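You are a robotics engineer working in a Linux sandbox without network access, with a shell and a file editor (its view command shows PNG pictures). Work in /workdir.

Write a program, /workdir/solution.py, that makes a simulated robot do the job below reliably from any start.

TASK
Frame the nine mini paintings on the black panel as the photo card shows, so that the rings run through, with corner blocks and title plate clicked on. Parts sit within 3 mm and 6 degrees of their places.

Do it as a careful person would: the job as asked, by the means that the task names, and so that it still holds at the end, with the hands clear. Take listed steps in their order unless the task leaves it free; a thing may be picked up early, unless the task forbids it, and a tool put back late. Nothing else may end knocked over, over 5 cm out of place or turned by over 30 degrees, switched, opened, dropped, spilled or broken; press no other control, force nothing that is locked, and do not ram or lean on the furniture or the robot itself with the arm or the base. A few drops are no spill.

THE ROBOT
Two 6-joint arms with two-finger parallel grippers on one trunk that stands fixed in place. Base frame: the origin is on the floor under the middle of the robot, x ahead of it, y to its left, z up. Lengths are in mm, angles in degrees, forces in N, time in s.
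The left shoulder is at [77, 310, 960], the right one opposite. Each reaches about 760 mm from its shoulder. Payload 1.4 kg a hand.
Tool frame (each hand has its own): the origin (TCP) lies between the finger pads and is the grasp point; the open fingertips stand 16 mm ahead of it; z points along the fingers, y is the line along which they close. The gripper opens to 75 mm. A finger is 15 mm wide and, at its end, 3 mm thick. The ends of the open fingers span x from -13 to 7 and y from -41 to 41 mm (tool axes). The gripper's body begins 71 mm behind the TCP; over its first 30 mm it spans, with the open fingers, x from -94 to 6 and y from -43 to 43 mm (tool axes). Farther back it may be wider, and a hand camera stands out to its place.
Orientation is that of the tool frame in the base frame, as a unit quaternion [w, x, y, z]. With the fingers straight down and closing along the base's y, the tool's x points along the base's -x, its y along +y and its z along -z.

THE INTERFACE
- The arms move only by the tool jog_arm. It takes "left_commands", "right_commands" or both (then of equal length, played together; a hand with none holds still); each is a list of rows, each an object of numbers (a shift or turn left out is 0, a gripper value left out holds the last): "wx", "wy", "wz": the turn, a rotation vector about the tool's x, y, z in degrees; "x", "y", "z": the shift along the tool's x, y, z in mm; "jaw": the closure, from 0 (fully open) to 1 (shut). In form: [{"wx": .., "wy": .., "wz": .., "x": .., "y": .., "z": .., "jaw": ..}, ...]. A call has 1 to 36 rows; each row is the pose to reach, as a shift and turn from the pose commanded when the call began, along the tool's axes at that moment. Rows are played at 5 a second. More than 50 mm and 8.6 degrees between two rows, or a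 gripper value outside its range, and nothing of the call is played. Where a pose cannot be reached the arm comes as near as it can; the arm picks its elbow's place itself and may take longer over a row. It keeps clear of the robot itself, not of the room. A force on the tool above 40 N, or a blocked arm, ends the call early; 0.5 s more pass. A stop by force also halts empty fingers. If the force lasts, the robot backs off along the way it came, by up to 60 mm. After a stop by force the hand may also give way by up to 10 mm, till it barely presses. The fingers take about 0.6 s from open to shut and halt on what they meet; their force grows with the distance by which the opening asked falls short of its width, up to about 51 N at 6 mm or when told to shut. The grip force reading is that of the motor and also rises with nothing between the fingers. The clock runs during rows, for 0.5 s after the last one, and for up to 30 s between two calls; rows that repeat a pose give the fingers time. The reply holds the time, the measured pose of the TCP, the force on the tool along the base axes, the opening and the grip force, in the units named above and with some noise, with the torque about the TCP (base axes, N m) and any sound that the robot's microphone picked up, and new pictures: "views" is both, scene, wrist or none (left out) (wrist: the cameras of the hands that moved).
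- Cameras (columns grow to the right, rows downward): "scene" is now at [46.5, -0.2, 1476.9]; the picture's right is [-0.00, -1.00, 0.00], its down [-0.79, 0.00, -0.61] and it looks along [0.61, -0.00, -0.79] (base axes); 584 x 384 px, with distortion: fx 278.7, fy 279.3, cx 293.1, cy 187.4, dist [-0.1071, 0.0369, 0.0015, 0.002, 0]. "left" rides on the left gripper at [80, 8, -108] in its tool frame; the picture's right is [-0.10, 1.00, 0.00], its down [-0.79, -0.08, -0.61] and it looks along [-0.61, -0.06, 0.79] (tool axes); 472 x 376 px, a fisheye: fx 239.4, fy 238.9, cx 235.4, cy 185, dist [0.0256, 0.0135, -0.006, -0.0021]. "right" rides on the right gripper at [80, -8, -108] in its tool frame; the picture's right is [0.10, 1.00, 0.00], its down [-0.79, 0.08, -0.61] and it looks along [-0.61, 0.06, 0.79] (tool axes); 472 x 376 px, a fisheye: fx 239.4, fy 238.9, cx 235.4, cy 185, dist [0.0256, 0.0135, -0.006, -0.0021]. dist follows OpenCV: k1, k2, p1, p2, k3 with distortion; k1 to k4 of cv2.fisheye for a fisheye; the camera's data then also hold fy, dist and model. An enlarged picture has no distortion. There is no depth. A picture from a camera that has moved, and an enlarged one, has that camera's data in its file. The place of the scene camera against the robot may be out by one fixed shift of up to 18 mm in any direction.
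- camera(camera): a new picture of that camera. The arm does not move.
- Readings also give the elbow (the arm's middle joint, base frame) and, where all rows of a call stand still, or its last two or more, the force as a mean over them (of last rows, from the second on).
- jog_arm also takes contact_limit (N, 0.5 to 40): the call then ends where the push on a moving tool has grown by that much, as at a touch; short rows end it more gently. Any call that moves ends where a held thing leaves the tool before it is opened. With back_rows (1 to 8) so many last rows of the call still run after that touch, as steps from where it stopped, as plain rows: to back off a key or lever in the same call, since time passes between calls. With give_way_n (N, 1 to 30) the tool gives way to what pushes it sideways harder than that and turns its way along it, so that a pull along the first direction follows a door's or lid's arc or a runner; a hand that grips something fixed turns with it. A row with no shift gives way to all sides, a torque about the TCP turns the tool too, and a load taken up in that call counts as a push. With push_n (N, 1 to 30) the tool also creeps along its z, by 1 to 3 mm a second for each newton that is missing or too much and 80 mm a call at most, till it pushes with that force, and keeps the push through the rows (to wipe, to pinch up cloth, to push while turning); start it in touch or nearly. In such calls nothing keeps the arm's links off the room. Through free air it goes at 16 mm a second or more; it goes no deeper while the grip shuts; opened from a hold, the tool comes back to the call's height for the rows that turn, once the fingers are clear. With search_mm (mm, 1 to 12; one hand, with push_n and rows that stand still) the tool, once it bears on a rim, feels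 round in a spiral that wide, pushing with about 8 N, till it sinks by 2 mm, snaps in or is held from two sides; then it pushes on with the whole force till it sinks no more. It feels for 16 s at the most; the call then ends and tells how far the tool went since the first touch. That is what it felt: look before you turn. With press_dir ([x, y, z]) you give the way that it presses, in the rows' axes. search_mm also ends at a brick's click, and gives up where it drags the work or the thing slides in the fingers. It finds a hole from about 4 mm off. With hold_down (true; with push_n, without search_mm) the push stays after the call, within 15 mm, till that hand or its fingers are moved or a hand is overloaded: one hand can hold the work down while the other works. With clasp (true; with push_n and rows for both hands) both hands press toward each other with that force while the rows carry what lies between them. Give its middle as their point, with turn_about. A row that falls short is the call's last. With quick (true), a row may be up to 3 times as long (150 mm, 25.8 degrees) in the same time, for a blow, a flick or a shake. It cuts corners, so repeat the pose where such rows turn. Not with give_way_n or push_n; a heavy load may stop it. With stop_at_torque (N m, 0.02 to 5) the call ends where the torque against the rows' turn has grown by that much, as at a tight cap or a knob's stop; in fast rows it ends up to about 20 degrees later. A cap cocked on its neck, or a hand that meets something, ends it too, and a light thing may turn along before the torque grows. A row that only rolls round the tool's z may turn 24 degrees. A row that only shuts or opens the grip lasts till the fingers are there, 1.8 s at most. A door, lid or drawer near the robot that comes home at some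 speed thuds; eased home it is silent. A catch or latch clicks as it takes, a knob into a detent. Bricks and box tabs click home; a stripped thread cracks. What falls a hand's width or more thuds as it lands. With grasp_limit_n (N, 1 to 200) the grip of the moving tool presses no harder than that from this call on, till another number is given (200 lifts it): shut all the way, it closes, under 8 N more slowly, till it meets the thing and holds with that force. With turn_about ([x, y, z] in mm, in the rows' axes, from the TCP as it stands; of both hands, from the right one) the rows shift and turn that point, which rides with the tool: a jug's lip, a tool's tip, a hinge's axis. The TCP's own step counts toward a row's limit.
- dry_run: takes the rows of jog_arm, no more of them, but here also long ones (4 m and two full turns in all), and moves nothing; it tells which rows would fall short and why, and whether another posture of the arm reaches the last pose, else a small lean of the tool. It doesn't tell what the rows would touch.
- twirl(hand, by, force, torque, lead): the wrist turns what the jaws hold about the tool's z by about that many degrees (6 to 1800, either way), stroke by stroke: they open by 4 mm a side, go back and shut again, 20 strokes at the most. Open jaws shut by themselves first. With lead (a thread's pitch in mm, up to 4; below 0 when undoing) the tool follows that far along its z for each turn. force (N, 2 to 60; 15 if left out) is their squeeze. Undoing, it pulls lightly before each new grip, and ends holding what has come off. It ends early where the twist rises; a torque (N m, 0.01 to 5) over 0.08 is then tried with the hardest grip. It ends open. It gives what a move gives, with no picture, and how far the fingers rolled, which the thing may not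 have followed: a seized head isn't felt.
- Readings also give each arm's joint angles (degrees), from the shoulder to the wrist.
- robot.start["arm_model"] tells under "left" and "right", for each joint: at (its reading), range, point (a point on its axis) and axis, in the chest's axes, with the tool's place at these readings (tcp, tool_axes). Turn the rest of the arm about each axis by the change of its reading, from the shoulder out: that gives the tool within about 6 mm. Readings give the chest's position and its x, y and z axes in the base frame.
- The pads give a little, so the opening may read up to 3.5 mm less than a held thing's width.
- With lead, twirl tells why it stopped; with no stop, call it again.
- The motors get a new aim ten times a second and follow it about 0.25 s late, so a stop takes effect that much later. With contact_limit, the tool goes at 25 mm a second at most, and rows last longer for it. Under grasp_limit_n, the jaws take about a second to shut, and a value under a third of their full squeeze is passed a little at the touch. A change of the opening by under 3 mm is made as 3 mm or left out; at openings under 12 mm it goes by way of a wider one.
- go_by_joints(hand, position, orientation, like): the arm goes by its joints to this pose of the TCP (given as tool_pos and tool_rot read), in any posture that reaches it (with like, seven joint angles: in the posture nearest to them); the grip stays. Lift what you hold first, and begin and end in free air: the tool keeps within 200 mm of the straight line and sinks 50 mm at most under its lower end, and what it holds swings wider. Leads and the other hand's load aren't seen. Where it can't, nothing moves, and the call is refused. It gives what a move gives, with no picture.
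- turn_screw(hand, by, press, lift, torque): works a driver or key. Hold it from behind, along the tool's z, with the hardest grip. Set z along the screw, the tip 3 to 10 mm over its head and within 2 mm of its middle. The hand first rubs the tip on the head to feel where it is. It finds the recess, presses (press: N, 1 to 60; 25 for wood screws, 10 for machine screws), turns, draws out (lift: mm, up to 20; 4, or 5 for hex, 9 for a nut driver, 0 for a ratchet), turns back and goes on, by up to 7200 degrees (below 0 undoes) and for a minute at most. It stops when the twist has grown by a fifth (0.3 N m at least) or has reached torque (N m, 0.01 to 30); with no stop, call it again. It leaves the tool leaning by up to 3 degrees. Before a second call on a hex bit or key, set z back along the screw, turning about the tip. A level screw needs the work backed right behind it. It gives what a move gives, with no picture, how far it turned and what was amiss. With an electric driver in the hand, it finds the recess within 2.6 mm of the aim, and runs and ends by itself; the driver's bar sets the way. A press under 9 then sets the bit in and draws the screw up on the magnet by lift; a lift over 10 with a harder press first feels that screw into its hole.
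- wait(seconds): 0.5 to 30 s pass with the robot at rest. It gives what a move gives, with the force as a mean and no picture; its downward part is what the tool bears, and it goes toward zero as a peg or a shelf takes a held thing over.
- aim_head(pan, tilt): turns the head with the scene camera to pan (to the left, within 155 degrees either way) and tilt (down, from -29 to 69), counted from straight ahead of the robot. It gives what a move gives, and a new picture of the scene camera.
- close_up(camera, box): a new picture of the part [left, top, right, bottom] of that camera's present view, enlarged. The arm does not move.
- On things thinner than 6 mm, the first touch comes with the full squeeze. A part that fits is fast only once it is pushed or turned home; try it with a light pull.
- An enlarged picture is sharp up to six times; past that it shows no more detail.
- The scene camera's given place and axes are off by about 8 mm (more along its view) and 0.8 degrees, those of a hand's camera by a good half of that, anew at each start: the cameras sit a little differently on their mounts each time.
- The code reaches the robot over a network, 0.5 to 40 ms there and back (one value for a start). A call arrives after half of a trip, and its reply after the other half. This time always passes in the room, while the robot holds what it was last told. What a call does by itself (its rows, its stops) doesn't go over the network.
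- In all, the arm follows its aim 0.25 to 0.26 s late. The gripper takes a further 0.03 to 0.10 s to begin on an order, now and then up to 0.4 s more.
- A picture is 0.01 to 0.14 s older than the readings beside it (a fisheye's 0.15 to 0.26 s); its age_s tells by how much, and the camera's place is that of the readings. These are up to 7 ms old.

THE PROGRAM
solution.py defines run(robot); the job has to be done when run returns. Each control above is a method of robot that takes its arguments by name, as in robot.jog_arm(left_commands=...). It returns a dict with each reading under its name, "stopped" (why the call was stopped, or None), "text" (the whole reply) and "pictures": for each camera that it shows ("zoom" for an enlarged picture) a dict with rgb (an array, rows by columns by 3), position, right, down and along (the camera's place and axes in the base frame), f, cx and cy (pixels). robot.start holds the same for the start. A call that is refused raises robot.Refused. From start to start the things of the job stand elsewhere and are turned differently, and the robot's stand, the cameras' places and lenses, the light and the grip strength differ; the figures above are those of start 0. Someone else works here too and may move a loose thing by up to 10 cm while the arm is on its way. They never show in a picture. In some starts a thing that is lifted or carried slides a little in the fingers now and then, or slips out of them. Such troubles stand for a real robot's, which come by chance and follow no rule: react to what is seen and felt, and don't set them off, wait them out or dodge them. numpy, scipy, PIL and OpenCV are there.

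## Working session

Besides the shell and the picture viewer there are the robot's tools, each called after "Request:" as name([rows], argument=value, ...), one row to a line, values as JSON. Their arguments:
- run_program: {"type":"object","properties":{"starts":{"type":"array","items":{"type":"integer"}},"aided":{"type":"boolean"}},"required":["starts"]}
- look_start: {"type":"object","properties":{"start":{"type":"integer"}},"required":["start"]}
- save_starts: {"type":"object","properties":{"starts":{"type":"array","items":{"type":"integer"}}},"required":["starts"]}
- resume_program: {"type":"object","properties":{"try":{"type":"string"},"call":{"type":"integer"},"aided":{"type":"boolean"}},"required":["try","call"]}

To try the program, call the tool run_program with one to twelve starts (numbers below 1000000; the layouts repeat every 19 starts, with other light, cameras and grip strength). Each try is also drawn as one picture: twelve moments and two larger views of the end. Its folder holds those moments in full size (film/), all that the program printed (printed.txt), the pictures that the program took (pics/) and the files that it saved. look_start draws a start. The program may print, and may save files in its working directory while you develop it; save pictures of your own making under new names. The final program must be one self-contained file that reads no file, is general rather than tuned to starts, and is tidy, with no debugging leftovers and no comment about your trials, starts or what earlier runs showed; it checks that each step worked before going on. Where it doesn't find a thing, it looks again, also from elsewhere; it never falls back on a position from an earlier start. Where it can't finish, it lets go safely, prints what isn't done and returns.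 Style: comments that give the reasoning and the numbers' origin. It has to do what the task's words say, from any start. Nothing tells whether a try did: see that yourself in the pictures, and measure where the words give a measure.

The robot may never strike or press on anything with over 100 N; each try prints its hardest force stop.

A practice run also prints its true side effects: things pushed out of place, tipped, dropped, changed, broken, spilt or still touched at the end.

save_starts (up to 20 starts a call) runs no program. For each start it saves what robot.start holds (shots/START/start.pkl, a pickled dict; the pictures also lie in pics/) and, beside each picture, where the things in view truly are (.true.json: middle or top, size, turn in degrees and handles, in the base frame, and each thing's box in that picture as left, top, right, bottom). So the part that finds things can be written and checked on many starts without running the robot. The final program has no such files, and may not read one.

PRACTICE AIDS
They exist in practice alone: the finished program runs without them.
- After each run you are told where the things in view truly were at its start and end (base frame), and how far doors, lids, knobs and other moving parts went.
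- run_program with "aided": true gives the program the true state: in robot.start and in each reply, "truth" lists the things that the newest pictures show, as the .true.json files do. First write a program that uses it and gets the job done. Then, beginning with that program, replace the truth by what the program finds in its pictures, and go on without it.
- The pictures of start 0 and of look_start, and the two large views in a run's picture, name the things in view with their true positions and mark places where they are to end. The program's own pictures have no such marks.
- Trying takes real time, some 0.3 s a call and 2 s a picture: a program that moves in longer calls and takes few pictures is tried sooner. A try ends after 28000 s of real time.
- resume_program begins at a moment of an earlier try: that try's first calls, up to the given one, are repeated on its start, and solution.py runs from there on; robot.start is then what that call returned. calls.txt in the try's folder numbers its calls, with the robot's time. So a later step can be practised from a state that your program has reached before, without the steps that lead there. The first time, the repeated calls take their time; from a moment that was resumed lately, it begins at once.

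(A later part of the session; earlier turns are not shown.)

Request:
run_program(starts=[77,78,79,82,84,86,87,88,91,92,93,94])

```text
start 77: the program ran to its end; ended at 1053 s after 900 calls; force stops 0; side effects: none; picture: runs/034_start77/film.png
truly, at the start (base frame, mm): backing panel middle [550.0, 114.0, 754.0], turned -93.0 degrees; mini painting middle [481.0, 305.0, 757.0], turned 174.0 degrees; mini painting middle [640.0, 319.0, 757.0], turned -26.0 degrees; mini painting middle [504.0, 481.0, 757.0], turned -95.0 degrees; mini painting middle [573.0, 618.0, 748.0], turned -72.0 degrees; mini painting middle [418.0, 514.0, 757.0], turned 25.0 degrees; mini painting middle [668.0, 463.0, 754.0], turned -62.0 degrees; mini painting middle [342.0, 379.0, 755.0], turned -43.0 degrees; mini painting middle [342.0, 171.0, 748.0], turned -114.0 degrees; mini painting middle [491.0, 398.0, 757.0], turned 9.0 degrees; frame rail middle [545.0, -48.0, 750.0], turned 4.0 degrees; frame rail middle [514.0, -124.0, 762.0], turned -1.0 degrees; frame rail middle [439.0, -186.0, 762.0], turned -178.0 degrees; frame rail middle [509.0, -240.0, 762.0], turned 2.0 degrees; corner block middle [350.0, -413.0, 757.0], turned -97.0 degrees; corner block middle [673.0, -280.0, 757.0], turned -172.0 degrees
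truly, at the end (base frame, mm): backing panel middle [538.0, 110.0, 754.0], turned -93.0 degrees; mini painting middle [621.0, 170.0, 768.0], turned -93.0 degrees; mini painting middle [618.0, 106.0, 768.0], turned -93.0 degrees; mini painting middle [615.0, 42.0, 768.0], turned -93.0 degrees; mini painting middle [557.0, 173.0, 768.0], turned -93.0 degrees; mini painting middle [554.0, 109.0, 768.0], turned -93.0 degrees; mini painting middle [551.0, 45.0, 768.0], turned -93.0 degrees; mini painting middle [493.0, 177.0, 768.0], turned -93.0 degrees; mini painting middle [490.0, 113.0, 768.0], turned -93.0 degrees; mini painting middle [487.0, 49.0, 768.0], turned -93.0 degrees; frame rail middle [665.0, 103.0, 765.0], turned -93.0 degrees; frame rail middle [560.0, 220.0, 765.0], turned -3.0 degrees; frame rail middle [443.0, 114.0, 765.0], turned -93.0 degrees; frame rail middle [549.0, -2.0, 765.0], turned -3.0 degrees; corner block middle [438.0, 4.0, 770.0], turned -93.0 degrees; corner block middle [671.0, 214.0, 770.0], turned 87.0 degrees
Looking again: the hand does not get to its place
Looking again: stopped in row 12 (right hand): the held thing left the tool; the commanded pose is now the measured one
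Done: all parts are in place.

start 78: the program ran to its end; ended at 969 s after 803 calls; force stops 0; side effects: none; picture: runs/034_start78/film.png
truly, at the start (base frame, mm): backing panel middle [522.0, 78.0, 754.0], turned -90.0 degrees; mini painting middle [559.0, 379.0, 757.0], turned 102.0 degrees; mini painting middle [555.0, 299.0, 757.0], turned -18.0 degrees; mini painting middle [706.0, 329.0, 748.0], turned 68.0 degrees; mini painting middle [683.0, 487.0, 748.0], turned 139.0 degrees; mini painting middle [318.0, 541.0, 754.0], turned -93.0 degrees; mini painting middle [317.0, 319.0, 757.0], turned 22.0 degrees; mini painting middle [328.0, 214.0, 748.0], turned -82.0 degrees; mini painting middle [555.0, 598.0, 748.0], turned -106.0 degrees; mini painting middle [388.0, 406.0, 757.0], turned 23.0 degrees; frame rail middle [635.0, -119.0, 760.0], turned 172.0 degrees; frame rail middle [316.0, -118.0, 762.0], turned -72.0 degrees; frame rail middle [486.0, -207.0, 762.0], turned -1.0 degrees; frame rail middle [485.0, -257.0, 762.0], turned -1.0 degrees; corner block middle [398.0, -333.0, 766.0], turned -23.0 degrees; corner block middle [595.0, -444.0, 757.0], turned 18.0 degrees
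truly, at the end (base frame, mm): backing panel middle [508.0, 73.0, 754.0], turned -91.0 degrees; mini painting middle [588.0, 137.0, 768.0], turned -91.0 degrees; mini painting middle [587.0, 73.0, 768.0], turned -91.0 degrees; mini painting middle [587.0, 9.0, 768.0], turned -91.0 degrees; mini painting middle [524.0, 137.0, 768.0], turned -91.0 degrees; mini painting middle [523.0, 74.0, 768.0], turned -91.0 degrees; mini painting middle [523.0, 9.0, 768.0], turned -91.0 degrees; mini painting middle [460.0, 137.0, 768.0], turned -91.0 degrees; mini painting middle [460.0, 74.0, 768.0], turned -90.0 degrees; mini painting middle [459.0, 10.0, 768.0], turned -91.0 degrees; frame rail middle [634.0, 72.0, 765.0], turned -90.0 degrees; frame rail middle [412.0, 74.0, 765.0], turned -91.0 degrees; frame rail middle [524.0, 184.0, 765.0], turned 0.0 degrees; frame rail middle [522.0, -38.0, 765.0], turned 0.0 degrees; corner block middle [412.0, -37.0, 770.0], turned 89.0 degrees; corner block middle [634.0, -39.0, 770.0], turned 0.0 degrees
Looking again: stopped in row 4 (left hand): the held thing left the tool; the commanded pose is now the measured one
Looking again: stopped in row 8 (left hand): the held thing left the tool; the commanded pose is now the measured one
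Done: all parts are in place.

start 79: the program ran to its end; ended at 1082 s after 892 calls; force stops 0; side effects: none; picture: runs/034_start79/film.png
truly, at the start (base frame, mm): backing panel middle [506.0, -80.0, 754.0], turned -90.0 degrees; mini painting middle [504.0, 136.0, 757.0], turned 15.0 degrees; mini painting middle [344.0, 395.0, 753.0], turned -161.0 degrees; mini painting middle [496.0, 338.0, 757.0], turned -76.0 degrees; mini painting middle [592.0, 111.0, 757.0], turned -37.0 degrees; mini painting middle [359.0, 293.0, 757.0], turned 9.0 degrees; mini painting middle [623.0, 339.0, 754.0], turned 138.0 degrees; mini painting middle [304.0, -64.0, 748.0], turned 140.0 degrees; mini painting middle [380.0, 168.0, 757.0], turned -94.0 degrees; mini painting middle [456.0, 226.0, 757.0], turned 86.0 degrees; frame rail middle [474.0, -256.0, 762.0], turned -2.0 degrees; frame rail middle [532.0, -456.0, 762.0], turned 7.0 degrees; frame rail middle [470.0, -355.0, 762.0], turned -2.0 degrees; frame rail middle [468.0, -405.0, 762.0], turned -2.0 degrees; corner block middle [326.0, -543.0, 757.0], turned -70.0 degrees; corner block middle [508.0, -553.0, 757.0], turned -11.0 degrees
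truly, at the end (base frame, mm): backing panel middle [486.0, -79.0, 754.0], turned -90.0 degrees; mini painting middle [566.0, -15.0, 768.0], turned -90.0 degrees; mini painting middle [566.0, -79.0, 768.0], turned -90.0 degrees; mini painting middle [566.0, -143.0, 768.0], turned -90.0 degrees; mini painting middle [502.0, -15.0, 768.0], turned -90.0 degrees; mini painting middle [502.0, -79.0, 768.0], turned -90.0 degrees; mini painting middle [502.0, -143.0, 768.0], turned -91.0 degrees; mini painting middle [439.0, -14.0, 768.0], turned -90.0 degrees; mini painting middle [402.0, 69.0, 765.0], turned -111.0 degrees; mini painting middle [438.0, -143.0, 768.0], turned -90.0 degrees; frame rail middle [613.0, -79.0, 765.0], turned 90.0 degrees; frame rail middle [502.0, 32.0, 765.0], turned 0.0 degrees; frame rail middle [391.0, -79.0, 765.0], turned 90.0 degrees; frame rail middle [502.0, -190.0, 765.0], turned 0.0 degrees; corner block middle [391.0, 32.0, 770.0], turned 0.0 degrees; corner block middle [613.0, -190.0, 770.0], turned 179.0 degrees
Looking again: stopped in row 9 (left hand): the held thing left the tool; the commanded pose is now the measured one
Not done: 1 x painting not in place

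start 82: the program ran to its end; ended at 1067 s after 892 calls; force stops 0; side effects: none; picture: runs/034_start82/film.png
truly, at the start (base frame, mm): backing panel middle [518.0, -110.0, 754.0], turned -90.0 degrees; mini painting middle [505.0, 85.0, 757.0], turned -100.0 degrees; mini painting middle [586.0, 378.0, 748.0], turned -3.0 degrees; mini painting middle [594.0, 123.0, 753.0], turned -133.0 degrees; mini painting middle [606.0, 285.0, 754.0], turned 141.0 degrees; mini painting middle [422.0, 354.0, 755.0], turned 150.0 degrees; mini painting middle [397.0, 124.0, 757.0], turned 122.0 degrees; mini painting middle [314.0, -5.0, 748.0], turned 33.0 degrees; mini painting middle [280.0, 374.0, 753.0], turned 171.0 degrees; mini painting middle [395.0, 234.0, 757.0], turned 145.0 degrees; frame rail middle [294.0, -192.0, 758.0], turned 87.0 degrees; frame rail middle [463.0, -352.0, 762.0], turned -2.0 degrees; frame rail middle [461.0, -402.0, 762.0], turned -2.0 degrees; frame rail middle [459.0, -452.0, 762.0], turned -2.0 degrees; corner block middle [277.0, -405.0, 766.0], turned 73.0 degrees; corner block middle [492.0, -649.0, 757.0], turned 10.0 degrees
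truly, at the end (base frame, mm): backing panel middle [498.0, -106.0, 754.0], turned -90.0 degrees; mini painting middle [577.0, -41.0, 768.0], turned -90.0 degrees; mini painting middle [578.0, -105.0, 768.0], turned -90.0 degrees; mini painting middle [578.0, -169.0, 768.0], turned -90.0 degrees; mini painting middle [513.0, -42.0, 768.0], turned -90.0 degrees; mini painting middle [514.0, -106.0, 768.0], turned -89.0 degrees; mini painting middle [514.0, -170.0, 768.0], turned -90.0 degrees; mini painting middle [449.0, -43.0, 768.0], turned -90.0 degrees; mini painting middle [451.0, -106.0, 768.0], turned -89.0 degrees; mini painting middle [451.0, -171.0, 768.0], turned -90.0 degrees; frame rail middle [513.0, 5.0, 765.0], turned 1.0 degrees; frame rail middle [515.0, -217.0, 765.0], turned 0.0 degrees; frame rail middle [403.0, -107.0, 765.0], turned 91.0 degrees; frame rail middle [625.0, -105.0, 765.0], turned 90.0 degrees; corner block middle [404.0, -218.0, 770.0], turned -179.0 degrees; corner block middle [626.0, -216.0, 770.0], turned 90.0 degrees
Looking again: the painting 9 does not go onto its seat
Done: all parts are in place.

start 84: the program ran to its end; ended at 1027 s after 899 calls; force stops 0; side effects: none; picture: runs/034_start84/film.png
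truly, at the start (base frame, mm): backing panel middle [564.0, 85.0, 754.0], turned -180.0 degrees; mini painting middle [594.0, 495.0, 757.0], turned -64.0 degrees; mini painting middle [355.0, 201.0, 748.0], turned 72.0 degrees; mini painting middle [564.0, 409.0, 757.0], turned 8.0 degrees; mini painting middle [661.0, 280.0, 753.0], turned 2.0 degrees; mini painting middle [602.0, 602.0, 748.0], turned -110.0 degrees; mini painting middle [421.0, 330.0, 757.0], turned 73.0 degrees; mini painting middle [369.0, 593.0, 748.0], turned -102.0 degrees; mini painting middle [403.0, 400.0, 757.0], turned 178.0 degrees; mini painting middle [496.0, 342.0, 757.0], turned -89.0 degrees; frame rail middle [520.0, -106.0, 762.0], turned -2.0 degrees; frame rail middle [575.0, -154.0, 762.0], turned 178.0 degrees; frame rail middle [517.0, -206.0, 762.0], turned -2.0 degrees; frame rail middle [515.0, -256.0, 762.0], turned -2.0 degrees; corner block middle [352.0, -412.0, 757.0], turned -55.0 degrees; corner block middle [591.0, -428.0, 757.0], turned 178.0 degrees
truly, at the end (base frame, mm): backing panel middle [548.0, 82.0, 754.0], turned 179.0 degrees; mini painting middle [610.0, 0.0, 768.0], turned 179.0 degrees; mini painting middle [546.0, 2.0, 768.0], turned 179.0 degrees; mini painting middle [482.0, 2.0, 768.0], turned 179.0 degrees; mini painting middle [611.0, 65.0, 768.0], turned 179.0 degrees; mini painting middle [547.0, 66.0, 768.0], turned 179.0 degrees; mini painting middle [484.0, 66.0, 768.0], turned 179.0 degrees; mini painting middle [612.0, 129.0, 768.0], turned 179.0 degrees; mini painting middle [548.0, 130.0, 768.0], turned 179.0 degrees; mini painting middle [484.0, 130.0, 768.0], turned 179.0 degrees; frame rail middle [436.0, 67.0, 765.0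], turned 89.0 degrees; frame rail middle [658.0, 64.0, 765.0], turned -91.0 degrees; frame rail middle [549.0, 177.0, 765.0], turned -1.0 degrees; frame rail middle [546.0, -45.0, 765.0], turned -1.0 degrees; corner block middle [438.0, 178.0, 770.0], turned -1.0 degrees; corner block middle [660.0, 175.0, 770.0], turned -91.0 degrees
Looking again: stopped in row 4 (right hand): the held thing left the tool; the commanded pose is now the measured one
Looking again: stopped in row 10 (left hand): the held thing left the tool; the commanded pose is now the measured one
Done: all parts are in place.

start 86: the program ran to its end; ended at 883 s after 727 calls; force stops 0; side effects: none; picture: runs/034_start86/film.png
truly, at the start (base frame, mm): backing panel middle [518.0, -110.0, 754.0], turned -90.0 degrees; mini painting middle [493.0, 133.0, 757.0], turned -58.0 degrees; mini painting middle [398.0, 369.0, 753.0], turned -9.0 degrees; mini painting middle [642.0, 82.0, 748.0], turned -16.0 degrees; mini painting middle [641.0, 373.0, 748.0], turned 122.0 degrees; mini painting middle [299.0, 269.0, 757.0], turned 8.0 degrees; mini painting middle [302.0, 176.0, 757.0], turned -66.0 degrees; mini painting middle [333.0, -210.0, 748.0], turned 87.0 degrees; mini painting middle [356.0, 98.0, 757.0], turned 165.0 degrees; mini painting middle [415.0, 220.0, 757.0], turned -63.0 degrees; frame rail middle [469.0, -292.0, 762.0], turned 2.0 degrees; frame rail middle [634.0, -353.0, 753.0], turned -103.0 degrees; frame rail middle [472.0, -392.0, 762.0], turned 2.0 degrees; frame rail middle [474.0, -442.0, 762.0], turned 2.0 degrees; corner block middle [346.0, -615.0, 757.0], turned 113.0 degrees; corner block middle [386.0, -532.0, 766.0],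 turned 43.0 degrees
truly, at the end (base frame, mm): backing panel middle [497.0, -107.0, 754.0], turned -90.0 degrees; mini painting middle [576.0, -43.0, 768.0], turned -90.0 degrees; mini painting middle [577.0, -107.0, 768.0], turned -90.0 degrees; mini painting middle [577.0, -171.0, 768.0], turned -90.0 degrees; mini painting middle [512.0, -43.0, 768.0], turned -90.0 degrees; mini painting middle [513.0, -107.0, 768.0], turned -90.0 degrees; mini painting middle [513.0, -171.0, 768.0], turned -90.0 degrees; mini painting middle [448.0, -43.0, 768.0], turned -90.0 degrees; mini painting middle [450.0, -108.0, 768.0], turned -90.0 degrees; mini painting middle [449.0, -172.0, 768.0], turned -90.0 degrees; frame rail middle [512.0, 4.0, 765.0], turned 0.0 degrees; frame rail middle [624.0, -107.0, 765.0], turned -90.0 degrees; frame rail middle [514.0, -218.0, 765.0], turned 0.0 degrees; frame rail middle [402.0, -108.0, 765.0], turned 90.0 degrees; corner block middle [625.0, -217.0, 770.0], turned 0.0 degrees; corner block middle [403.0, -219.0, 770.0], turned -179.0 degrees
Done: all parts are in place.

start 87: the program ran to its end; ended at 1037 s after 840 calls; force stops 0; side effects: none; picture: runs/034_start87/film.png
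truly, at the start (base frame, mm): backing panel middle [568.0, -10.0, 754.0], turned -90.0 degrees; mini painting middle [359.0, 89.0, 748.0], turned 37.0 degrees; mini painting middle [646.0, 189.0, 755.0], turned -21.0 degrees; mini painting middle [636.0, 384.0, 755.0], turned 82.0 degrees; mini painting middle [446.0, 487.0, 748.0], turned 8.0 degrees; mini painting middle [385.0, 174.0, 757.0], turned 113.0 degrees; mini painting middle [398.0, 275.0, 757.0], turned -36.0 degrees; mini painting middle [366.0, -30.0, 748.0], turned -36.0 degrees; mini painting middle [549.0, 216.0, 757.0], turned -5.0 degrees; mini painting middle [492.0, 326.0, 757.0], turned 70.0 degrees; frame rail middle [452.0, -179.0, 753.0], turned -179.0 degrees; frame rail middle [640.0, -238.0, 762.0], turned 177.0 degrees; frame rail middle [533.0, -310.0, 762.0], turned 0.0 degrees; frame rail middle [533.0, -360.0, 762.0], turned 0.0 degrees; corner block middle [601.0, -530.0, 757.0], turned -4.0 degrees; corner block middle [494.0, -430.0, 766.0], turned 141.0 degrees
truly, at the end (base frame, mm): backing panel middle [551.0, -11.0, 754.0], turned -91.0 degrees; mini painting middle [632.0, 51.0, 768.0], turned -91.0 degrees; mini painting middle [630.0, -14.0, 768.0], turned -91.0 degrees; mini painting middle [629.0, -77.0, 768.0], turned -91.0 degrees; mini painting middle [568.0, 52.0, 768.0], turned -91.0 degrees; mini painting middle [566.0, -12.0, 768.0], turned -91.0 degrees; mini painting middle [565.0, -76.0, 768.0], turned -91.0 degrees; mini painting middle [504.0, 54.0, 768.0], turned -91.0 degrees; mini painting middle [503.0, -9.0, 768.0], turned -91.0 degrees; mini painting middle [501.0, -74.0, 768.0], turned -91.0 degrees; frame rail middle [564.0, -123.0, 765.0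], turned 178.0 degrees; frame rail middle [677.0, -14.0, 765.0], turned -91.0 degrees; frame rail middle [456.0, -9.0, 765.0], turned 89.0 degrees; frame rail middle [569.0, 99.0, 765.0], turned -1.0 degrees; corner block middle [681.0, 97.0, 770.0], turned 88.0 degrees; corner block middle [459.0, 102.0, 770.0], turned 87.0 degrees
Looking again: something lies where the painting 3 was to go
Done: all parts are in place.

start 88: the program ran to its end; ended at 3960 s after 2763 calls; force stops 0; side effects: none; picture: runs/034_start88/film.png
truly, at the start (base frame, mm): backing panel middle [508.0, 44.0, 754.0], turned -84.0 degrees; mini painting middle [548.0, 535.0, 748.0], turned 82.0 degrees; mini painting middle [464.0, 246.0, 757.0], turned 13.0 degrees; mini painting middle [658.0, 441.0, 754.0], turned 31.0 degrees; mini painting middle [763.0, 280.0, 748.0], turned 155.0 degrees; mini painting middle [372.0, 495.0, 754.0], turned 30.0 degrees; mini painting middle [488.0, 420.0, 757.0], turned 101.0 degrees; mini painting middle [584.0, 306.0, 757.0], turned 120.0 degrees; mini painting middle [333.0, 344.0, 757.0], turned 119.0 degrees; mini painting middle [499.0, 335.0, 757.0], turned -115.0 degrees; frame rail middle [533.0, -160.0, 762.0], turned 0.0 degrees; frame rail middle [533.0, -210.0, 762.0], turned 0.0 degrees; frame rail middle [533.0, -260.0, 762.0], turned 0.0 degrees; frame rail middle [533.0, -310.0, 762.0], turned 0.0 degrees; corner block middle [318.0, -357.0, 757.0], turned -79.0 degrees; corner block middle [454.0, -472.0, 757.0], turned -57.0 degrees
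truly, at the end (base frame, mm): backing panel middle [434.0, 46.0, 754.0], turned -83.0 degrees; mini painting middle [506.0, 118.0, 768.0], turned -84.0 degrees; mini painting middle [513.0, 55.0, 768.0], turned -83.0 degrees; mini painting middle [521.0, -9.0, 768.0], turned -83.0 degrees; mini painting middle [770.0, 258.0, 748.0], turned 158.0 degrees; mini painting middle [450.0, 47.0, 768.0], turned -83.0 degrees; mini painting middle [458.0, -16.0, 768.0], turned -83.0 degrees; mini painting middle [379.0, 103.0, 768.0], turned -83.0 degrees; mini painting middle [386.0, 40.0, 768.0], turned -83.0 degrees; mini painting middle [394.0, -24.0, 768.0], turned -83.0 degrees; frame rail middle [463.0, -63.0, 765.0], turned 7.0 degrees; frame rail middle [437.0, 158.0, 765.0], turned 7.0 degrees; frame rail middle [560.0, 61.0, 765.0], turned -83.0 degrees; frame rail middle [340.0, 35.0, 765.0], turned 97.0 degrees; corner block middle [353.0, -76.0, 770.0], turned 97.0 degrees; corner block middle [573.0, -50.0, 770.0], turned 7.0 degrees
Looking again: stopped in row 1 (right hand): the held thing left the tool; the commanded pose is now the measured one
Looking again: the corner block is not where it was
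Not done: 1 x painting not in place; 1 x corner block not in place; the panel is not back in its place

start 91: the program ran to its end; ended at 951 s after 819 calls; force stops 0; side effects: none; picture: runs/034_start91/film.png
truly, at the start (base frame, mm): backing panel middle [518.0, 90.0, 754.0], turned -90.0 degrees; mini painting middle [643.0, 519.0, 748.0], turned -14.0 degrees; mini painting middle [544.0, 263.0, 755.0], turned 165.0 degrees; mini painting middle [453.0, 503.0, 757.0], turned -11.0 degrees; mini painting middle [516.0, 602.0, 748.0], turned 81.0 degrees; mini painting middle [463.0, 277.0, 757.0], turned -142.0 degrees; mini painting middle [514.0, 410.0, 757.0], turned -166.0 degrees; mini painting middle [316.0, 202.0, 748.0], turned 21.0 degrees; mini painting middle [330.0, 306.0, 757.0], turned -88.0 degrees; mini painting middle [424.0, 382.0, 757.0], turned -176.0 degrees; frame rail middle [483.0, -110.0, 762.0], turned 0.0 degrees; frame rail middle [483.0, -160.0, 762.0], turned 0.0 degrees; frame rail middle [483.0, -210.0, 762.0], turned 0.0 degrees; frame rail middle [483.0, -260.0, 762.0], turned 0.0 degrees; corner block middle [323.0, -56.0, 757.0], turned 102.0 degrees; corner block middle [349.0, -323.0, 766.0], turned -146.0 degrees
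truly, at the end (base frame, mm): backing panel middle [500.0, 88.0, 754.0], turned -90.0 degrees; mini painting middle [580.0, 152.0, 768.0], turned -90.0 degrees; mini painting middle [580.0, 88.0, 768.0], turned -90.0 degrees; mini painting middle [580.0, 24.0, 768.0], turned -90.0 degrees; mini painting middle [516.0, 152.0, 768.0], turned -90.0 degrees; mini painting middle [516.0, 88.0, 768.0], turned -90.0 degrees; mini painting middle [516.0, 24.0, 768.0], turned -90.0 degrees; mini painting middle [452.0, 151.0, 768.0], turned -90.0 degrees; mini painting middle [452.0, 87.0, 768.0], turned -90.0 degrees; mini painting middle [452.0, 24.0, 768.0], turned -90.0 degrees; frame rail middle [516.0, 199.0, 765.0], turned 0.0 degrees; frame rail middle [517.0, -23.0, 765.0], turned 0.0 degrees; frame rail middle [627.0, 89.0, 765.0], turned -90.0 degrees; frame rail middle [405.0, 87.0, 765.0], turned 90.0 degrees; corner block middle [406.0, -24.0, 770.0], turned -1.0 degrees; corner block middle [405.0, 198.0, 770.0], turned -89.0 degrees
Looking again: stopped in row 19 (left hand): the held thing left the tool; the commanded pose is now the measured one
Done: all parts are in place.

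start 92: the program ran to its end; ended at 972 s after 813 calls; force stops 0; side effects: none; picture: runs/034_start92/film.png
truly, at the start (base frame, mm): backing panel middle [534.0, 17.0, 754.0], turned -91.0 degrees; mini painting middle [525.0, 539.0, 748.0], turned 84.0 degrees; mini painting middle [415.0, 525.0, 748.0], turned -24.0 degrees; mini painting middle [450.0, 212.0, 755.0], turned 90.0 degrees; mini painting middle [534.0, 259.0, 757.0], turned 16.0 degrees; mini painting middle [366.0, 251.0, 757.0], turned -80.0 degrees; mini painting middle [631.0, 490.0, 755.0], turned -145.0 degrees; mini painting middle [689.0, 194.0, 748.0], turned 6.0 degrees; mini painting middle [363.0, 418.0, 757.0], turned -32.0 degrees; mini painting middle [493.0, 350.0, 757.0], turned 92.0 degrees; frame rail middle [516.0, -181.0, 762.0], turned -13.0 degrees; frame rail middle [568.0, -468.0, 758.0], turned 79.0 degrees; frame rail middle [536.0, -260.0, 762.0], turned 0.0 degrees; frame rail middle [536.0, -310.0, 762.0], turned 0.0 degrees; corner block middle [338.0, -84.0, 757.0], turned 10.0 degrees; corner block middle [320.0, -356.0, 757.0], turned -87.0 degrees
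truly, at the end (base frame, mm): backing panel middle [524.0, 12.0, 754.0], turned -92.0 degrees; mini painting middle [605.0, 74.0, 768.0], turned -92.0 degrees; mini painting middle [603.0, 10.0, 768.0], turned -92.0 degrees; mini painting middle [601.0, -54.0, 768.0], turned -92.0 degrees; mini painting middle [541.0, 76.0, 768.0], turned -92.0 degrees; mini painting middle [539.0, 12.0, 768.0], turned -92.0 degrees; mini painting middle [537.0, -52.0, 768.0], turned -92.0 degrees; mini painting middle [477.0, 77.0, 768.0], turned -92.0 degrees; mini painting middle [475.0, 13.0, 768.0], turned -92.0 degrees; mini painting middle [473.0, -50.0, 768.0], turned -92.0 degrees; frame rail middle [536.0, -99.0, 765.0], turned -2.0 degrees; frame rail middle [650.0, 8.0, 765.0], turned -92.0 degrees; frame rail middle [428.0, 15.0, 765.0], turned 88.0 degrees; frame rail middle [543.0, 123.0, 765.0], turned -2.0 degrees; corner block middle [425.0, -96.0, 770.0], turned -91.0 degrees; corner block middle [432.0, 126.0, 770.0], turned -92.0 degrees
Done: all parts are in place.

start 93: the program ran to its end; ended at 4673 s after 3491 calls; force stops 0; side effects: none; picture: runs/034_start93/film.png
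truly, at the start (base frame, mm): backing panel middle [568.0, 140.0, 754.0], turned -90.0 degrees; mini painting middle [331.0, 439.0, 755.0], turned 147.0 degrees; mini painting middle [689.0, 546.0, 748.0], turned -5.0 degrees; mini painting middle [345.0, 592.0, 754.0], turned 83.0 degrees; mini painting middle [446.0, 618.0, 748.0], turned -20.0 degrees; mini painting middle [599.0, 322.0, 757.0], turned -110.0 degrees; mini painting middle [585.0, 624.0, 748.0], turned -9.0 degrees; mini painting middle [449.0, 334.0, 757.0], turned 47.0 degrees; mini painting middle [752.0, 339.0, 748.0], turned -38.0 degrees; mini painting middle [512.0, 447.0, 757.0], turned 93.0 degrees; frame rail middle [419.0, -27.0, 762.0], turned 171.0 degrees; frame rail middle [522.0, -88.0, 762.0], turned -3.0 degrees; frame rail middle [520.0, -138.0, 762.0], turned -3.0 degrees; frame rail middle [518.0, -188.0, 762.0], turned -3.0 degrees; corner block middle [396.0, -346.0, 757.0], turned 73.0 degrees; corner block middle [679.0, -33.0, 755.0], turned 174.0 degrees
truly, at the end (base frame, mm): backing panel middle [423.0, 139.0, 754.0], turned -91.0 degrees; mini painting middle [504.0, 201.0, 768.0], turned -91.0 degrees; mini painting middle [503.0, 138.0, 768.0], turned -91.0 degrees; mini painting middle [502.0, 74.0, 768.0], turned -91.0 degrees; mini painting middle [440.0, 202.0, 768.0], turned -91.0 degrees; mini painting middle [439.0, 139.0, 768.0], turned -91.0 degrees; mini painting middle [438.0, 75.0, 768.0], turned -91.0 degrees; mini painting middle [376.0, 204.0, 768.0], turned -91.0 degrees; mini painting middle [771.0, 331.0, 748.0], turned -36.0 degrees; mini painting middle [374.0, 76.0, 768.0], turned -91.0 degrees; frame rail middle [328.0, 140.0, 765.0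], turned 89.0 degrees; frame rail middle [437.0, 28.0, 765.0], turned -1.0 degrees; frame rail middle [441.0, 250.0, 765.0], turned -1.0 degrees; frame rail middle [550.0, 137.0, 765.0], turned -91.0 degrees; corner block middle [552.0, 248.0, 770.0], turned 90.0 degrees; corner block middle [548.0, 26.0, 770.0], turned -1.0 degrees
Looking again: the title plate does not go onto its seat
Looking again: the corner block is not on its seat
Looking again: the hand does not get to its place
Not done: 1 x painting not in place; the panel is not back in its place

start 94: the program ran to its end; ended at 983 s after 805 calls; force stops 0; side effects: none; picture: runs/034_start94/film.png
truly, at the start (base frame, mm): backing panel middle [468.0, -60.0, 754.0], turned -90.0 degrees; mini painting middle [415.0, 145.0, 757.0], turned -50.0 degrees; mini painting middle [516.0, 136.0, 757.0], turned 20.0 degrees; mini painting middle [252.0, 44.0, 748.0], turned 1.0 degrees; mini painting middle [518.0, 249.0, 757.0], turned 179.0 degrees; mini painting middle [263.0, 361.0, 757.0], turned 17.0 degrees; mini painting middle [337.0, 365.0, 757.0], turned 87.0 degrees; mini painting middle [277.0, 130.0, 757.0], turned -84.0 degrees; mini painting middle [456.0, 414.0, 753.0], turned -36.0 degrees; mini painting middle [405.0, 232.0, 757.0], turned -78.0 degrees; frame rail middle [300.0, -237.0, 762.0], turned 2.0 degrees; frame rail middle [444.0, -296.0, 762.0], turned 2.0 degrees; frame rail middle [445.0, -346.0, 762.0], turned 2.0 degrees; frame rail middle [447.0, -396.0, 762.0], turned 2.0 degrees; corner block middle [670.0, -459.0, 757.0], turned -1.0 degrees; corner block middle [440.0, -243.0, 766.0], turned 91.0 degrees
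truly, at the end (base frame, mm): backing panel middle [447.0, -57.0, 754.0], turned -90.0 degrees; mini painting middle [526.0, 7.0, 768.0], turned -90.0 degrees; mini painting middle [526.0, -58.0, 768.0], turned -90.0 degrees; mini painting middle [526.0, -122.0, 768.0], turned -90.0 degrees; mini painting middle [462.0, 7.0, 768.0], turned -90.0 degrees; mini painting middle [463.0, -57.0, 768.0], turned -90.0 degrees; mini painting middle [462.0, -122.0, 768.0], turned -90.0 degrees; mini painting middle [398.0, 7.0, 768.0], turned -90.0 degrees; mini painting middle [399.0, -57.0, 768.0], turned -90.0 degrees; mini painting middle [398.0, -121.0, 768.0], turned -90.0 degrees; frame rail middle [574.0, -58.0, 765.0], turned -90.0 degrees; frame rail middle [462.0, -168.0, 765.0], turned 0.0 degrees; frame rail middle [463.0, 54.0, 765.0], turned 0.0 degrees; frame rail middle [352.0, -57.0, 765.0], turned 90.0 degrees; corner block middle [574.0, 54.0, 770.0], turned -180.0 degrees; corner block middle [352.0, 54.0, 770.0], turned -180.0 degrees
Looking again: the painting 3 is not where it was
Looking again: something lies where the corner block was to go
Done: all parts are in place.
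```

```bash
cd /workdir; tail -22 runs/034_start79/trace.txt | cut -c1-230; echo; grep -E "STEP|TROUBLE|SLIDE|survey" runs/034_start88/trace.txt | cut -c1-170 | awk 'NR<=48 || NR%25==0'
```

```text
 838  1012   home pa3:0.76/0.3/0.1 pa8:0.62/0.4/0.4 pa1:0.73/0.4/0.4 pa5:0.66/0.2/0.7 pa0:0.77/0.2/0.1 pa4:0.93/0.9/0.5 pa2:0.65/0.6/0.3 pa6:0.76/0.5/0.3 ra2:0.89/0.5/0.0 ra3:0.84/0.3/0.3 ra1:0.93/0.4/0.2 ra0:0.85/0.8/0.0
 843  1026   loc panel s0.83 n119/1 arm [-0.8 -0.3 -0.3 -0.1  0.2  0. ] thing [ 0.2  0.   0.  -0.   0.   0. ]
 843  1026 survey 17 new [] panel [515.1 -84.6 764.9] -90.5 edge [262.7 -83.4 753.3]
 848  1032   loc panel s0.78 n188/1 arm [ 1.   0.2  0.7 -0.3 -0.2 -0.1] thing [-0.2 -0.  -0.   0.  -0.   0. ]
 848  1032 survey 17 new [] panel [515.1 -84.6 764.9] -90.5 edge [262.7 -83.4 753.3]
 853  1037   loc panel s0.70 n718/1 arm [ 0.7 -0.3 -0.1  0.3  0.1 -0. ] thing [-0.1  0.1  0.  -0.  -0.   0. ]
 853  1037 survey 17 new [] panel [515.1 -84.6 764.9] -90.5 edge [262.7 -83.4 753.3]
 858  1041   loc panel s0.72 n404/1 arm [-0.6 -0.1  0.2  0.3 -0.2  0.3] thing [ 0.1  0.  -0.  -0.   0.  -0.1]
 858  1041 survey 17 new [] panel [515.1 -84.6 764.9] -90.5 edge [262.7 -83.4 753.3]
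 864  1051   loc panel s0.79 n321/1 arm [-0.8  1.5 -0.4  0.2 -0.7  0.1] thing [ 0.1 -0.3  0.   0.   0.  -0. ]
 864  1051 survey 17 new [] panel [515.1 -84.6 764.9] -90.5 edge [262.7 -83.4 753.3]
 869  1056   loc panel s0.82 n149/1 arm [ 1.6 -0.3  1.   0.1 -0.1 -0.1] thing [-0.3  0.1 -0.  -0.  -0.   0.1]
 869  1056 survey 17 new [] panel [515.1 -84.6 764.9] -90.5 edge [262.7 -83.4 753.3]
 874  1061   loc panel s0.62 n990/4 arm [-1.4  2.4 -0.5 -0.6 -0.4  0.2] thing [ 0.3 -0.5  0.   0.   0.   0. ]
 874  1061 survey 17 new [] panel [515.1 -84.6 764.9] -90.5 edge [262.7 -83.4 753.3]
 879  1068   loc panel s0.66 n942/4 arm [-0.5 -0.4  0.7  0.   0.5  0.2] thing [ 0.1  0.1 -0.  -0.  -0.  -0. ]
 879  1068 survey 17 new [] panel [515.1 -84.6 764.9] -90.5 edge [262.7 -83.4 753.3]
 886  1076 survey 17 new [] panel [515.2 -84.6 764.9] -90.5 edge [262.7 -83.4 753.3]
 886  1076   home pa3:0.76/0.3/0.1 pa8:0.62/0.4/0.4 pa1:0.73/0.4/0.4 pa5:0.66/0.2/0.7 pa0:0.77/0.2/0.1 pa4:0.93/0.9/0.4 pa2:0.65/0.6/0.3 pa6:0.76/0.5/0.3 ra2:0.88/0.5/0.0 ra3:0.84/0.3/0.3 ra1:0.93/0.4/0.2 ra0:0.85/0.7/0.0
 892  1076 survey 17 new [] panel [515.1 -84.6 764.9] -90.5 edge [262.7 -83.4 753.3]
 892  1076   home pa3:0.76/0.3/0.1 pa8:0.62/0.4/0.5 pa1:0.73/0.4/0.4 pa5:0.66/0.2/0.7 pa0:0.77/0.2/0.1 pa4:0.93/0.9/0.5 pa2:0.65/0.6/0.3 pa6:0.76/0.5/0.3 ra2:0.89/0.4/0.0 ra3:0.84/0.3/0.3 ra1:0.93/0.4/0.2 ra0:0.85/0.8/0.0
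 892  1076 END real 1682

  11     7 survey 18 new 18 panel [543.   42.1 750.7] -84.0 edge [318.   44.1 739.1]
  30    44 STEP rail [ 548.3 -313.4  748.1] right cost 1.4 lean 0 seat 2 [  -0. -111.    0.] real 80
  66    77 STEP title plate [ 357.1 -276.   745.4] right cost 1.6 lean 0 seat 0 [   0. -145.    0.] real 132
 112   123 STEP rail [ 549.  -213.5  748.1] right cost 2.4 lean 15 seat 3 [111.  -0.   0.] real 194
 124   137 TROUBLE stopped in row 1 (right hand): the held thing left the tool; the commanded pose is now the measured one
 132   142 survey 18 new ['rail'] panel [543.   42.2 750.7] -84.0 edge [318.   44.1 739.1]
 132   142 STEP rail [ 549.4 -163.4  748.1] right cost 2.4 lean 15 seat 3 [111.  -0.   0.] real 218
 159   171 STEP corner block [ 332.6 -358.8  739.1] right cost 0.1 lean 0 seat 3 [ 111. -111.    0.] real 254
 193   212 STEP rail [ 548.4 -214.2  748.1] right cost 10.8 lean 35 seat 1 [-111.    0.    0.] real 310
 224   244 STEP corner block [ 550.3 -462.1  739.1] right cost 5.1 lean 25 seat 2 [-111. -111.    0.] real 360
 261   293 SLIDE left [541.7  43.3 750.7] to [466.1  43.9 750.7]
 286   320 survey 18 new [] panel [468.6  44.9 750.7] -83.7 edge [318.   44.1 739.1]
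 289   327 STEP painting 9 [519.1 332.  748.1] left cost 1.2 lean 0 seat 8 [ 64.  -64.    7.5] real 488
 314   360 STEP painting 5 [394.4 492.6 743.4] left cost 1.3 lean 0 seat 4 [0.  0.  7.5] real 533
 342   392 STEP painting 6 [508.8 416.7 748.1] left cost 1.8 lean 10 seat 5 [64.   0.   7.5] real 584
 369   426 STEP painting 2 [483.1 242.9 748.1] left cost 2.3 lean 15 seat 1 [ 0.  64.   7.5] real 638
 397   456 STEP painting 1 [569.9 531.1 739.1] left cost 3.3 lean 20 seat 0 [-64.   64.    7.5] real 682
 424   490 STEP painting 7 [604.  302.4 748.1] left cost 3.5 lean -15 seat 6 [-64.  -64.    7.5] real 729
 465   537 STEP painting 3 [680.3 437.9 742.5] left cost 11.1 lean 45 seat None [ 435.  -195.   748.1] real 811
 482   565 STEP painting 3 [ 435.  -195.   748.1] right cost 3.3 lean 20 seat 2 [64.  64.   7.5] real 848
 507   598 STEP rail [ 548.6 -263.5  748.1] right cost 12.6 lean 0 seat None [ 435.  -265.   748.1] real 893
 524   619 STEP rail [ 435.  -265.   748.1] left cost 8.4 lean 35 seat 0 [  0. 111.   0.] real 921
 556   658 STEP corner block [ 468.1 -475.   739. ] right cost 4.0 lean 25 seat 0 [111. 111.   0.] real 981
 560   668 TROUBLE the corner block is not where it was
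 567   671 survey 18 new ['corner block'] panel [468.5  44.7 750.7] -83.8 edge [318.   44.1 739.1]
 574   688 STEP corner block [ 558.8 -509.7  739.1] right cost 4.3 lean 25 seat 0 [111. 111.   0.] real 1014
 611   731 STEP painting 4 [783.3 275.3 739.1] left cost 7.5 lean 0 seat None (array([-90.,  -0.,  -0.]), 10.0) real 1078
 628   756 survey 18 new ['painting 4'] panel [468.6  44.8 750.7] -83.7 edge [318.   44.1 739.1]
 631   764 STEP painting 4 [784.7 275.1 739.1] left cost 7.5 lean 0 seat None (array([-90.,  -0.,  -0.]), 10.0) real 1114
 647   785 survey 18 new ['painting 4'] panel [468.7  44.8 750.7] -83.7 edge [318.   44.1 739.1]
 647   785 STEP painting 4 [785.8 274.9 739.1] left cost 7.5 lean 0 seat None (array([-90.,  -0.,  -0.]), 10.0) real 1145
 663   812 survey 18 new ['painting 4'] panel [468.6  44.8 750.7] -83.7 edge [318.   44.1 739.1]
 663   812 STEP painting 4 [784.6 274.6 739.1] left cost 7.5 lean 0 seat None (array([-90.,  -0.,  -0.]), 10.0) real 1173
 679   837 survey 18 new ['painting 4'] panel [468.6  44.8 750.7] -83.7 edge [318.   44.1 739.1]
 679   837 STEP painting 4 [784.3 274.5 739.1] left cost 7.5 lean 0 seat None (array([-90.,  -0.,  -0.]), 10.0) real 1204
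 695   861 survey 18 new ['painting 4'] panel [468.6  44.8 750.7] -83.7 edge [318.   44.1 739.1]
 695   861 STEP painting 4 [785.4 274.2 739.1] left cost 7.5 lean 0 seat None (array([-90.,  -0.,  -0.]), 10.0) real 1233
 714   888 survey 18 new ['painting 4'] panel [468.6  44.8 750.7] -83.7 edge [318.   44.1 739.1]
 714   888 STEP painting 4 [785.8 274.1 739.1] left cost 7.5 lean 0 seat None (array([-90.,  -0.,  -0.]), 10.0) real 1265
 730   913 survey 18 new ['painting 4'] panel [468.6  44.8 750.7] -83.7 edge [318.   44.1 739.1]
 730   913 STEP painting 4 [784.6 273.9 739.1] left cost 7.5 lean 0 seat None (array([-90.,  -0.,  -0.]), 10.0) real 1297
 746   939 survey 18 new ['painting 4'] panel [468.6  44.8 750.7] -83.7 edge [318.   44.1 739.1]
 746   939 STEP painting 4 [783.6 273.7 739.1] left cost 7.5 lean 0 seat None (array([-90.,  -0.,  -0.]), 10.0) real 1329
 762   965 survey 18 new ['painting 4'] panel [468.6  44.8 750.7] -83.7 edge [318.   44.1 739.1]
 762   965 STEP painting 4 [783.8 273.4 739.1] left cost 7.5 lean 0 seat None (array([-90.,  -0.,  -0.]), 10.0) real 1361
 781   992 survey 18 new ['painting 4'] panel [468.6  44.8 750.7] -83.7 edge [318.   44.1 739.1]
 781   992 STEP painting 4 [783.6 273.3 739.1] left cost 7.5 lean 0 seat None (array([-90.,  -0.,  -0.]), 10.0) real 1393
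 800  1019 survey 18 new ['painting 4'] panel [468.6  44.8 750.7] -83.7 edge [318.   44.1 739.1]
 816  1043 survey 18 new ['painting 4'] panel [468.6  44.8 750.7] -83.7 edge [318.   44.1 739.1]
1017  1350 STEP painting 4 [785.6 269.6 739.1] left cost 7.5 lean 0 seat None (array([-90.,  -0.,  -0.]), 10.0) real 1826
1256  1694 survey 18 new ['painting 4'] panel [468.6  44.8 750.7] -83.7 edge [318.   44.1 739.1]
1469  2007 STEP painting 8 [353.  341.9 748. ] left cost 1.2 lean 0 seat 7 [  0.  -64.    7.5] real 2566
1708  2356 STEP painting 4 [792.1 263.3 739.1] left cost 8.2 lean 0 seat None (array([-100.,   -0.,   -0.]), 10.0) real 2938
1934  2693 survey 18 new ['painting 4'] panel [468.6  44.8 750.7] -83.7 edge [318.   44.1 739.1]
2136  3003 STEP painting 4 [790.6 260.  739.1] left cost 7.7 lean 0 seat None (array([-100.,   -0.,   -0.]), 10.0) real 3611
2357  3334 survey 18 new ['painting 4'] panel [468.6  44.8 750.7] -83.7 edge [318.   44.1 739.1]
2566  3647 STEP painting 4 [790.4 255.4 739.1] left cost 7.7 lean 0 seat None (array([-100.,   -0.,   -0.]), 10.0) real 4314
```

```bash
cd /workdir && grep -E "STEP|TROUBLE|SLIDE" runs/034_start93/trace.txt | cut -c1-170 | awk 'NR>=22 && (NR<=42 || NR%25==0)'; ls runs/034_start79/ov | tail -5;  ls runs/034_start88/ov | tail -3
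```

```text
 640   751 STEP painting 2 [696.6 549.9 739.7] left cost 15.0 lean 50 seat None [435.  365.  748.7] real 1112
 657   776 STEP painting 2 [435.  365.  748.7] left cost 1.2 lean 0 seat 1 [ 0.  64.   7.5] real 1141
 681   802 STEP painting 6 [591.8 627.3 739.7] left cost 9.8 lean 45 seat None [435.  365.  748.7] real 1176
 703   830 STEP painting 6 [435.  365.  748.7] left cost 1.2 lean 0 seat 5 [64.   0.   7.5] real 1209
 727   857 STEP rail [ 528.3 -184.4  748.7] right cost 7.8 lean 0 seat None [470.  -55.  748.7] real 1250
 745   884 STEP rail [470.  -55.  748.7] left cost 3.6 lean 20 seat 0 [  0. 111.   0.] real 1280
 770   917 STEP corner block [436.5 450.8 761.9] left cost 7.9 lean -45 seat None [435.  365.  748.7] real 1323
 787   944 STEP corner block [435.  365.  748.7] left cost 0.1 lean 0 seat 1 [-111.  111.    0.] real 1356
 829   986 STEP corner block [671.6 -27.  752.8] right cost 8.2 lean 0 seat None (array([-19.3,  -5.2,  -0. ]), 10.0) real 1431
 850  1012 STEP corner block [650.1 -31.3 752.8] right cost 23.4 lean 130 seat None [ 435.  -177.3  761.9] real 1462
 865  1030 TROUBLE the hand does not get to its place
 872  1035 STEP corner block [657.9 -32.2 752.9] right cost 8.6 lean 0 seat None (array([-7.1, -7.1, -0. ]), 10.0) real 1493
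 889  1061 STEP corner block [654.6 -33.7 752.9] right cost 25.0 lean 130 seat None [ 435.  -177.3  761.9] real 1523
 911  1094 STEP corner block [ 435.  -177.3  761.9] left cost 11.7 lean -40 seat None [435.  365.  748.7] real 1567
 931  1131 STEP corner block [435.  365.  748.7] left cost 4.0 lean 25 seat 0 [111. 111.   0.] real 1612
1008  1202 SLIDE left [448.5 145.6 751.3] to [577.9 144.8 751.3]
1036  1240 STEP painting 8 [760.2 343.1 739.7] left cost 8.7 lean 0 seat None (array([-67.6, -18.1,  -0. ]), 10.0) real 1895
1052  1261 STEP painting 8 [770.5 341.8 739.7] left cost 8.3 lean 0 seat None (array([-86.9, -23.3,  -0. ]), 10.0) real 1921
1068  1284 STEP painting 8 [770.4 341.9 739.7] left cost 9.9 lean 0 seat None (array([-77.3, -20.7,  -0. ]), 10.0) real 1945
1084  1306 STEP painting 8 [770.9 341.9 739.7] left cost 10.0 lean 0 seat None (array([-77.3, -20.7,  -0. ]), 10.0) real 1968
1100  1328 STEP painting 8 [770.8 342.  739.7] left cost 10.0 lean 0 seat None (array([-77.3, -20.7,  -0. ]), 10.0) real 1994
1233  1509 STEP painting 8 [769.9 341.1 739.7] left cost 8.2 lean 0 seat None (array([-86.9, -23.3,  -0. ]), 10.0) real 2198
1641  2066 STEP painting 8 [766.4 339.5 739.7] left cost 8.6 lean 0 seat None (array([-77.3, -20.7,  -0. ]), 10.0) real 2821
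2067  2633 STEP painting 8 [768.3 337.6 739.7] left cost 8.1 lean 0 seat None (array([-86.9, -23.3,  -0. ]), 10.0) real 3401
2483  3216 STEP painting 8 [777.  337.1 739.7] left cost 8.7 lean 0 seat None (array([-86.9, -23.3,  -0. ]), 10.0) real 4108
2892  3801 STEP painting 8 [778.6 336.1 739.7] left cost 8.9 lean 0 seat None (array([-86.9, -23.3,  -0. ]), 10.0) real 4804
3302  4389 STEP painting 8 [778.5 335.4 739.7] left cost 8.8 lean 0 seat None (array([-86.9, -23.3,  -0. ]), 10.0) real 5435
0874_survey.jpg
0877_panel.jpg
0879_survey.jpg
0886_survey.jpg
0892_survey.jpg
2753_survey.jpg
2756_pain.jpg
2759_pain.jpg
```

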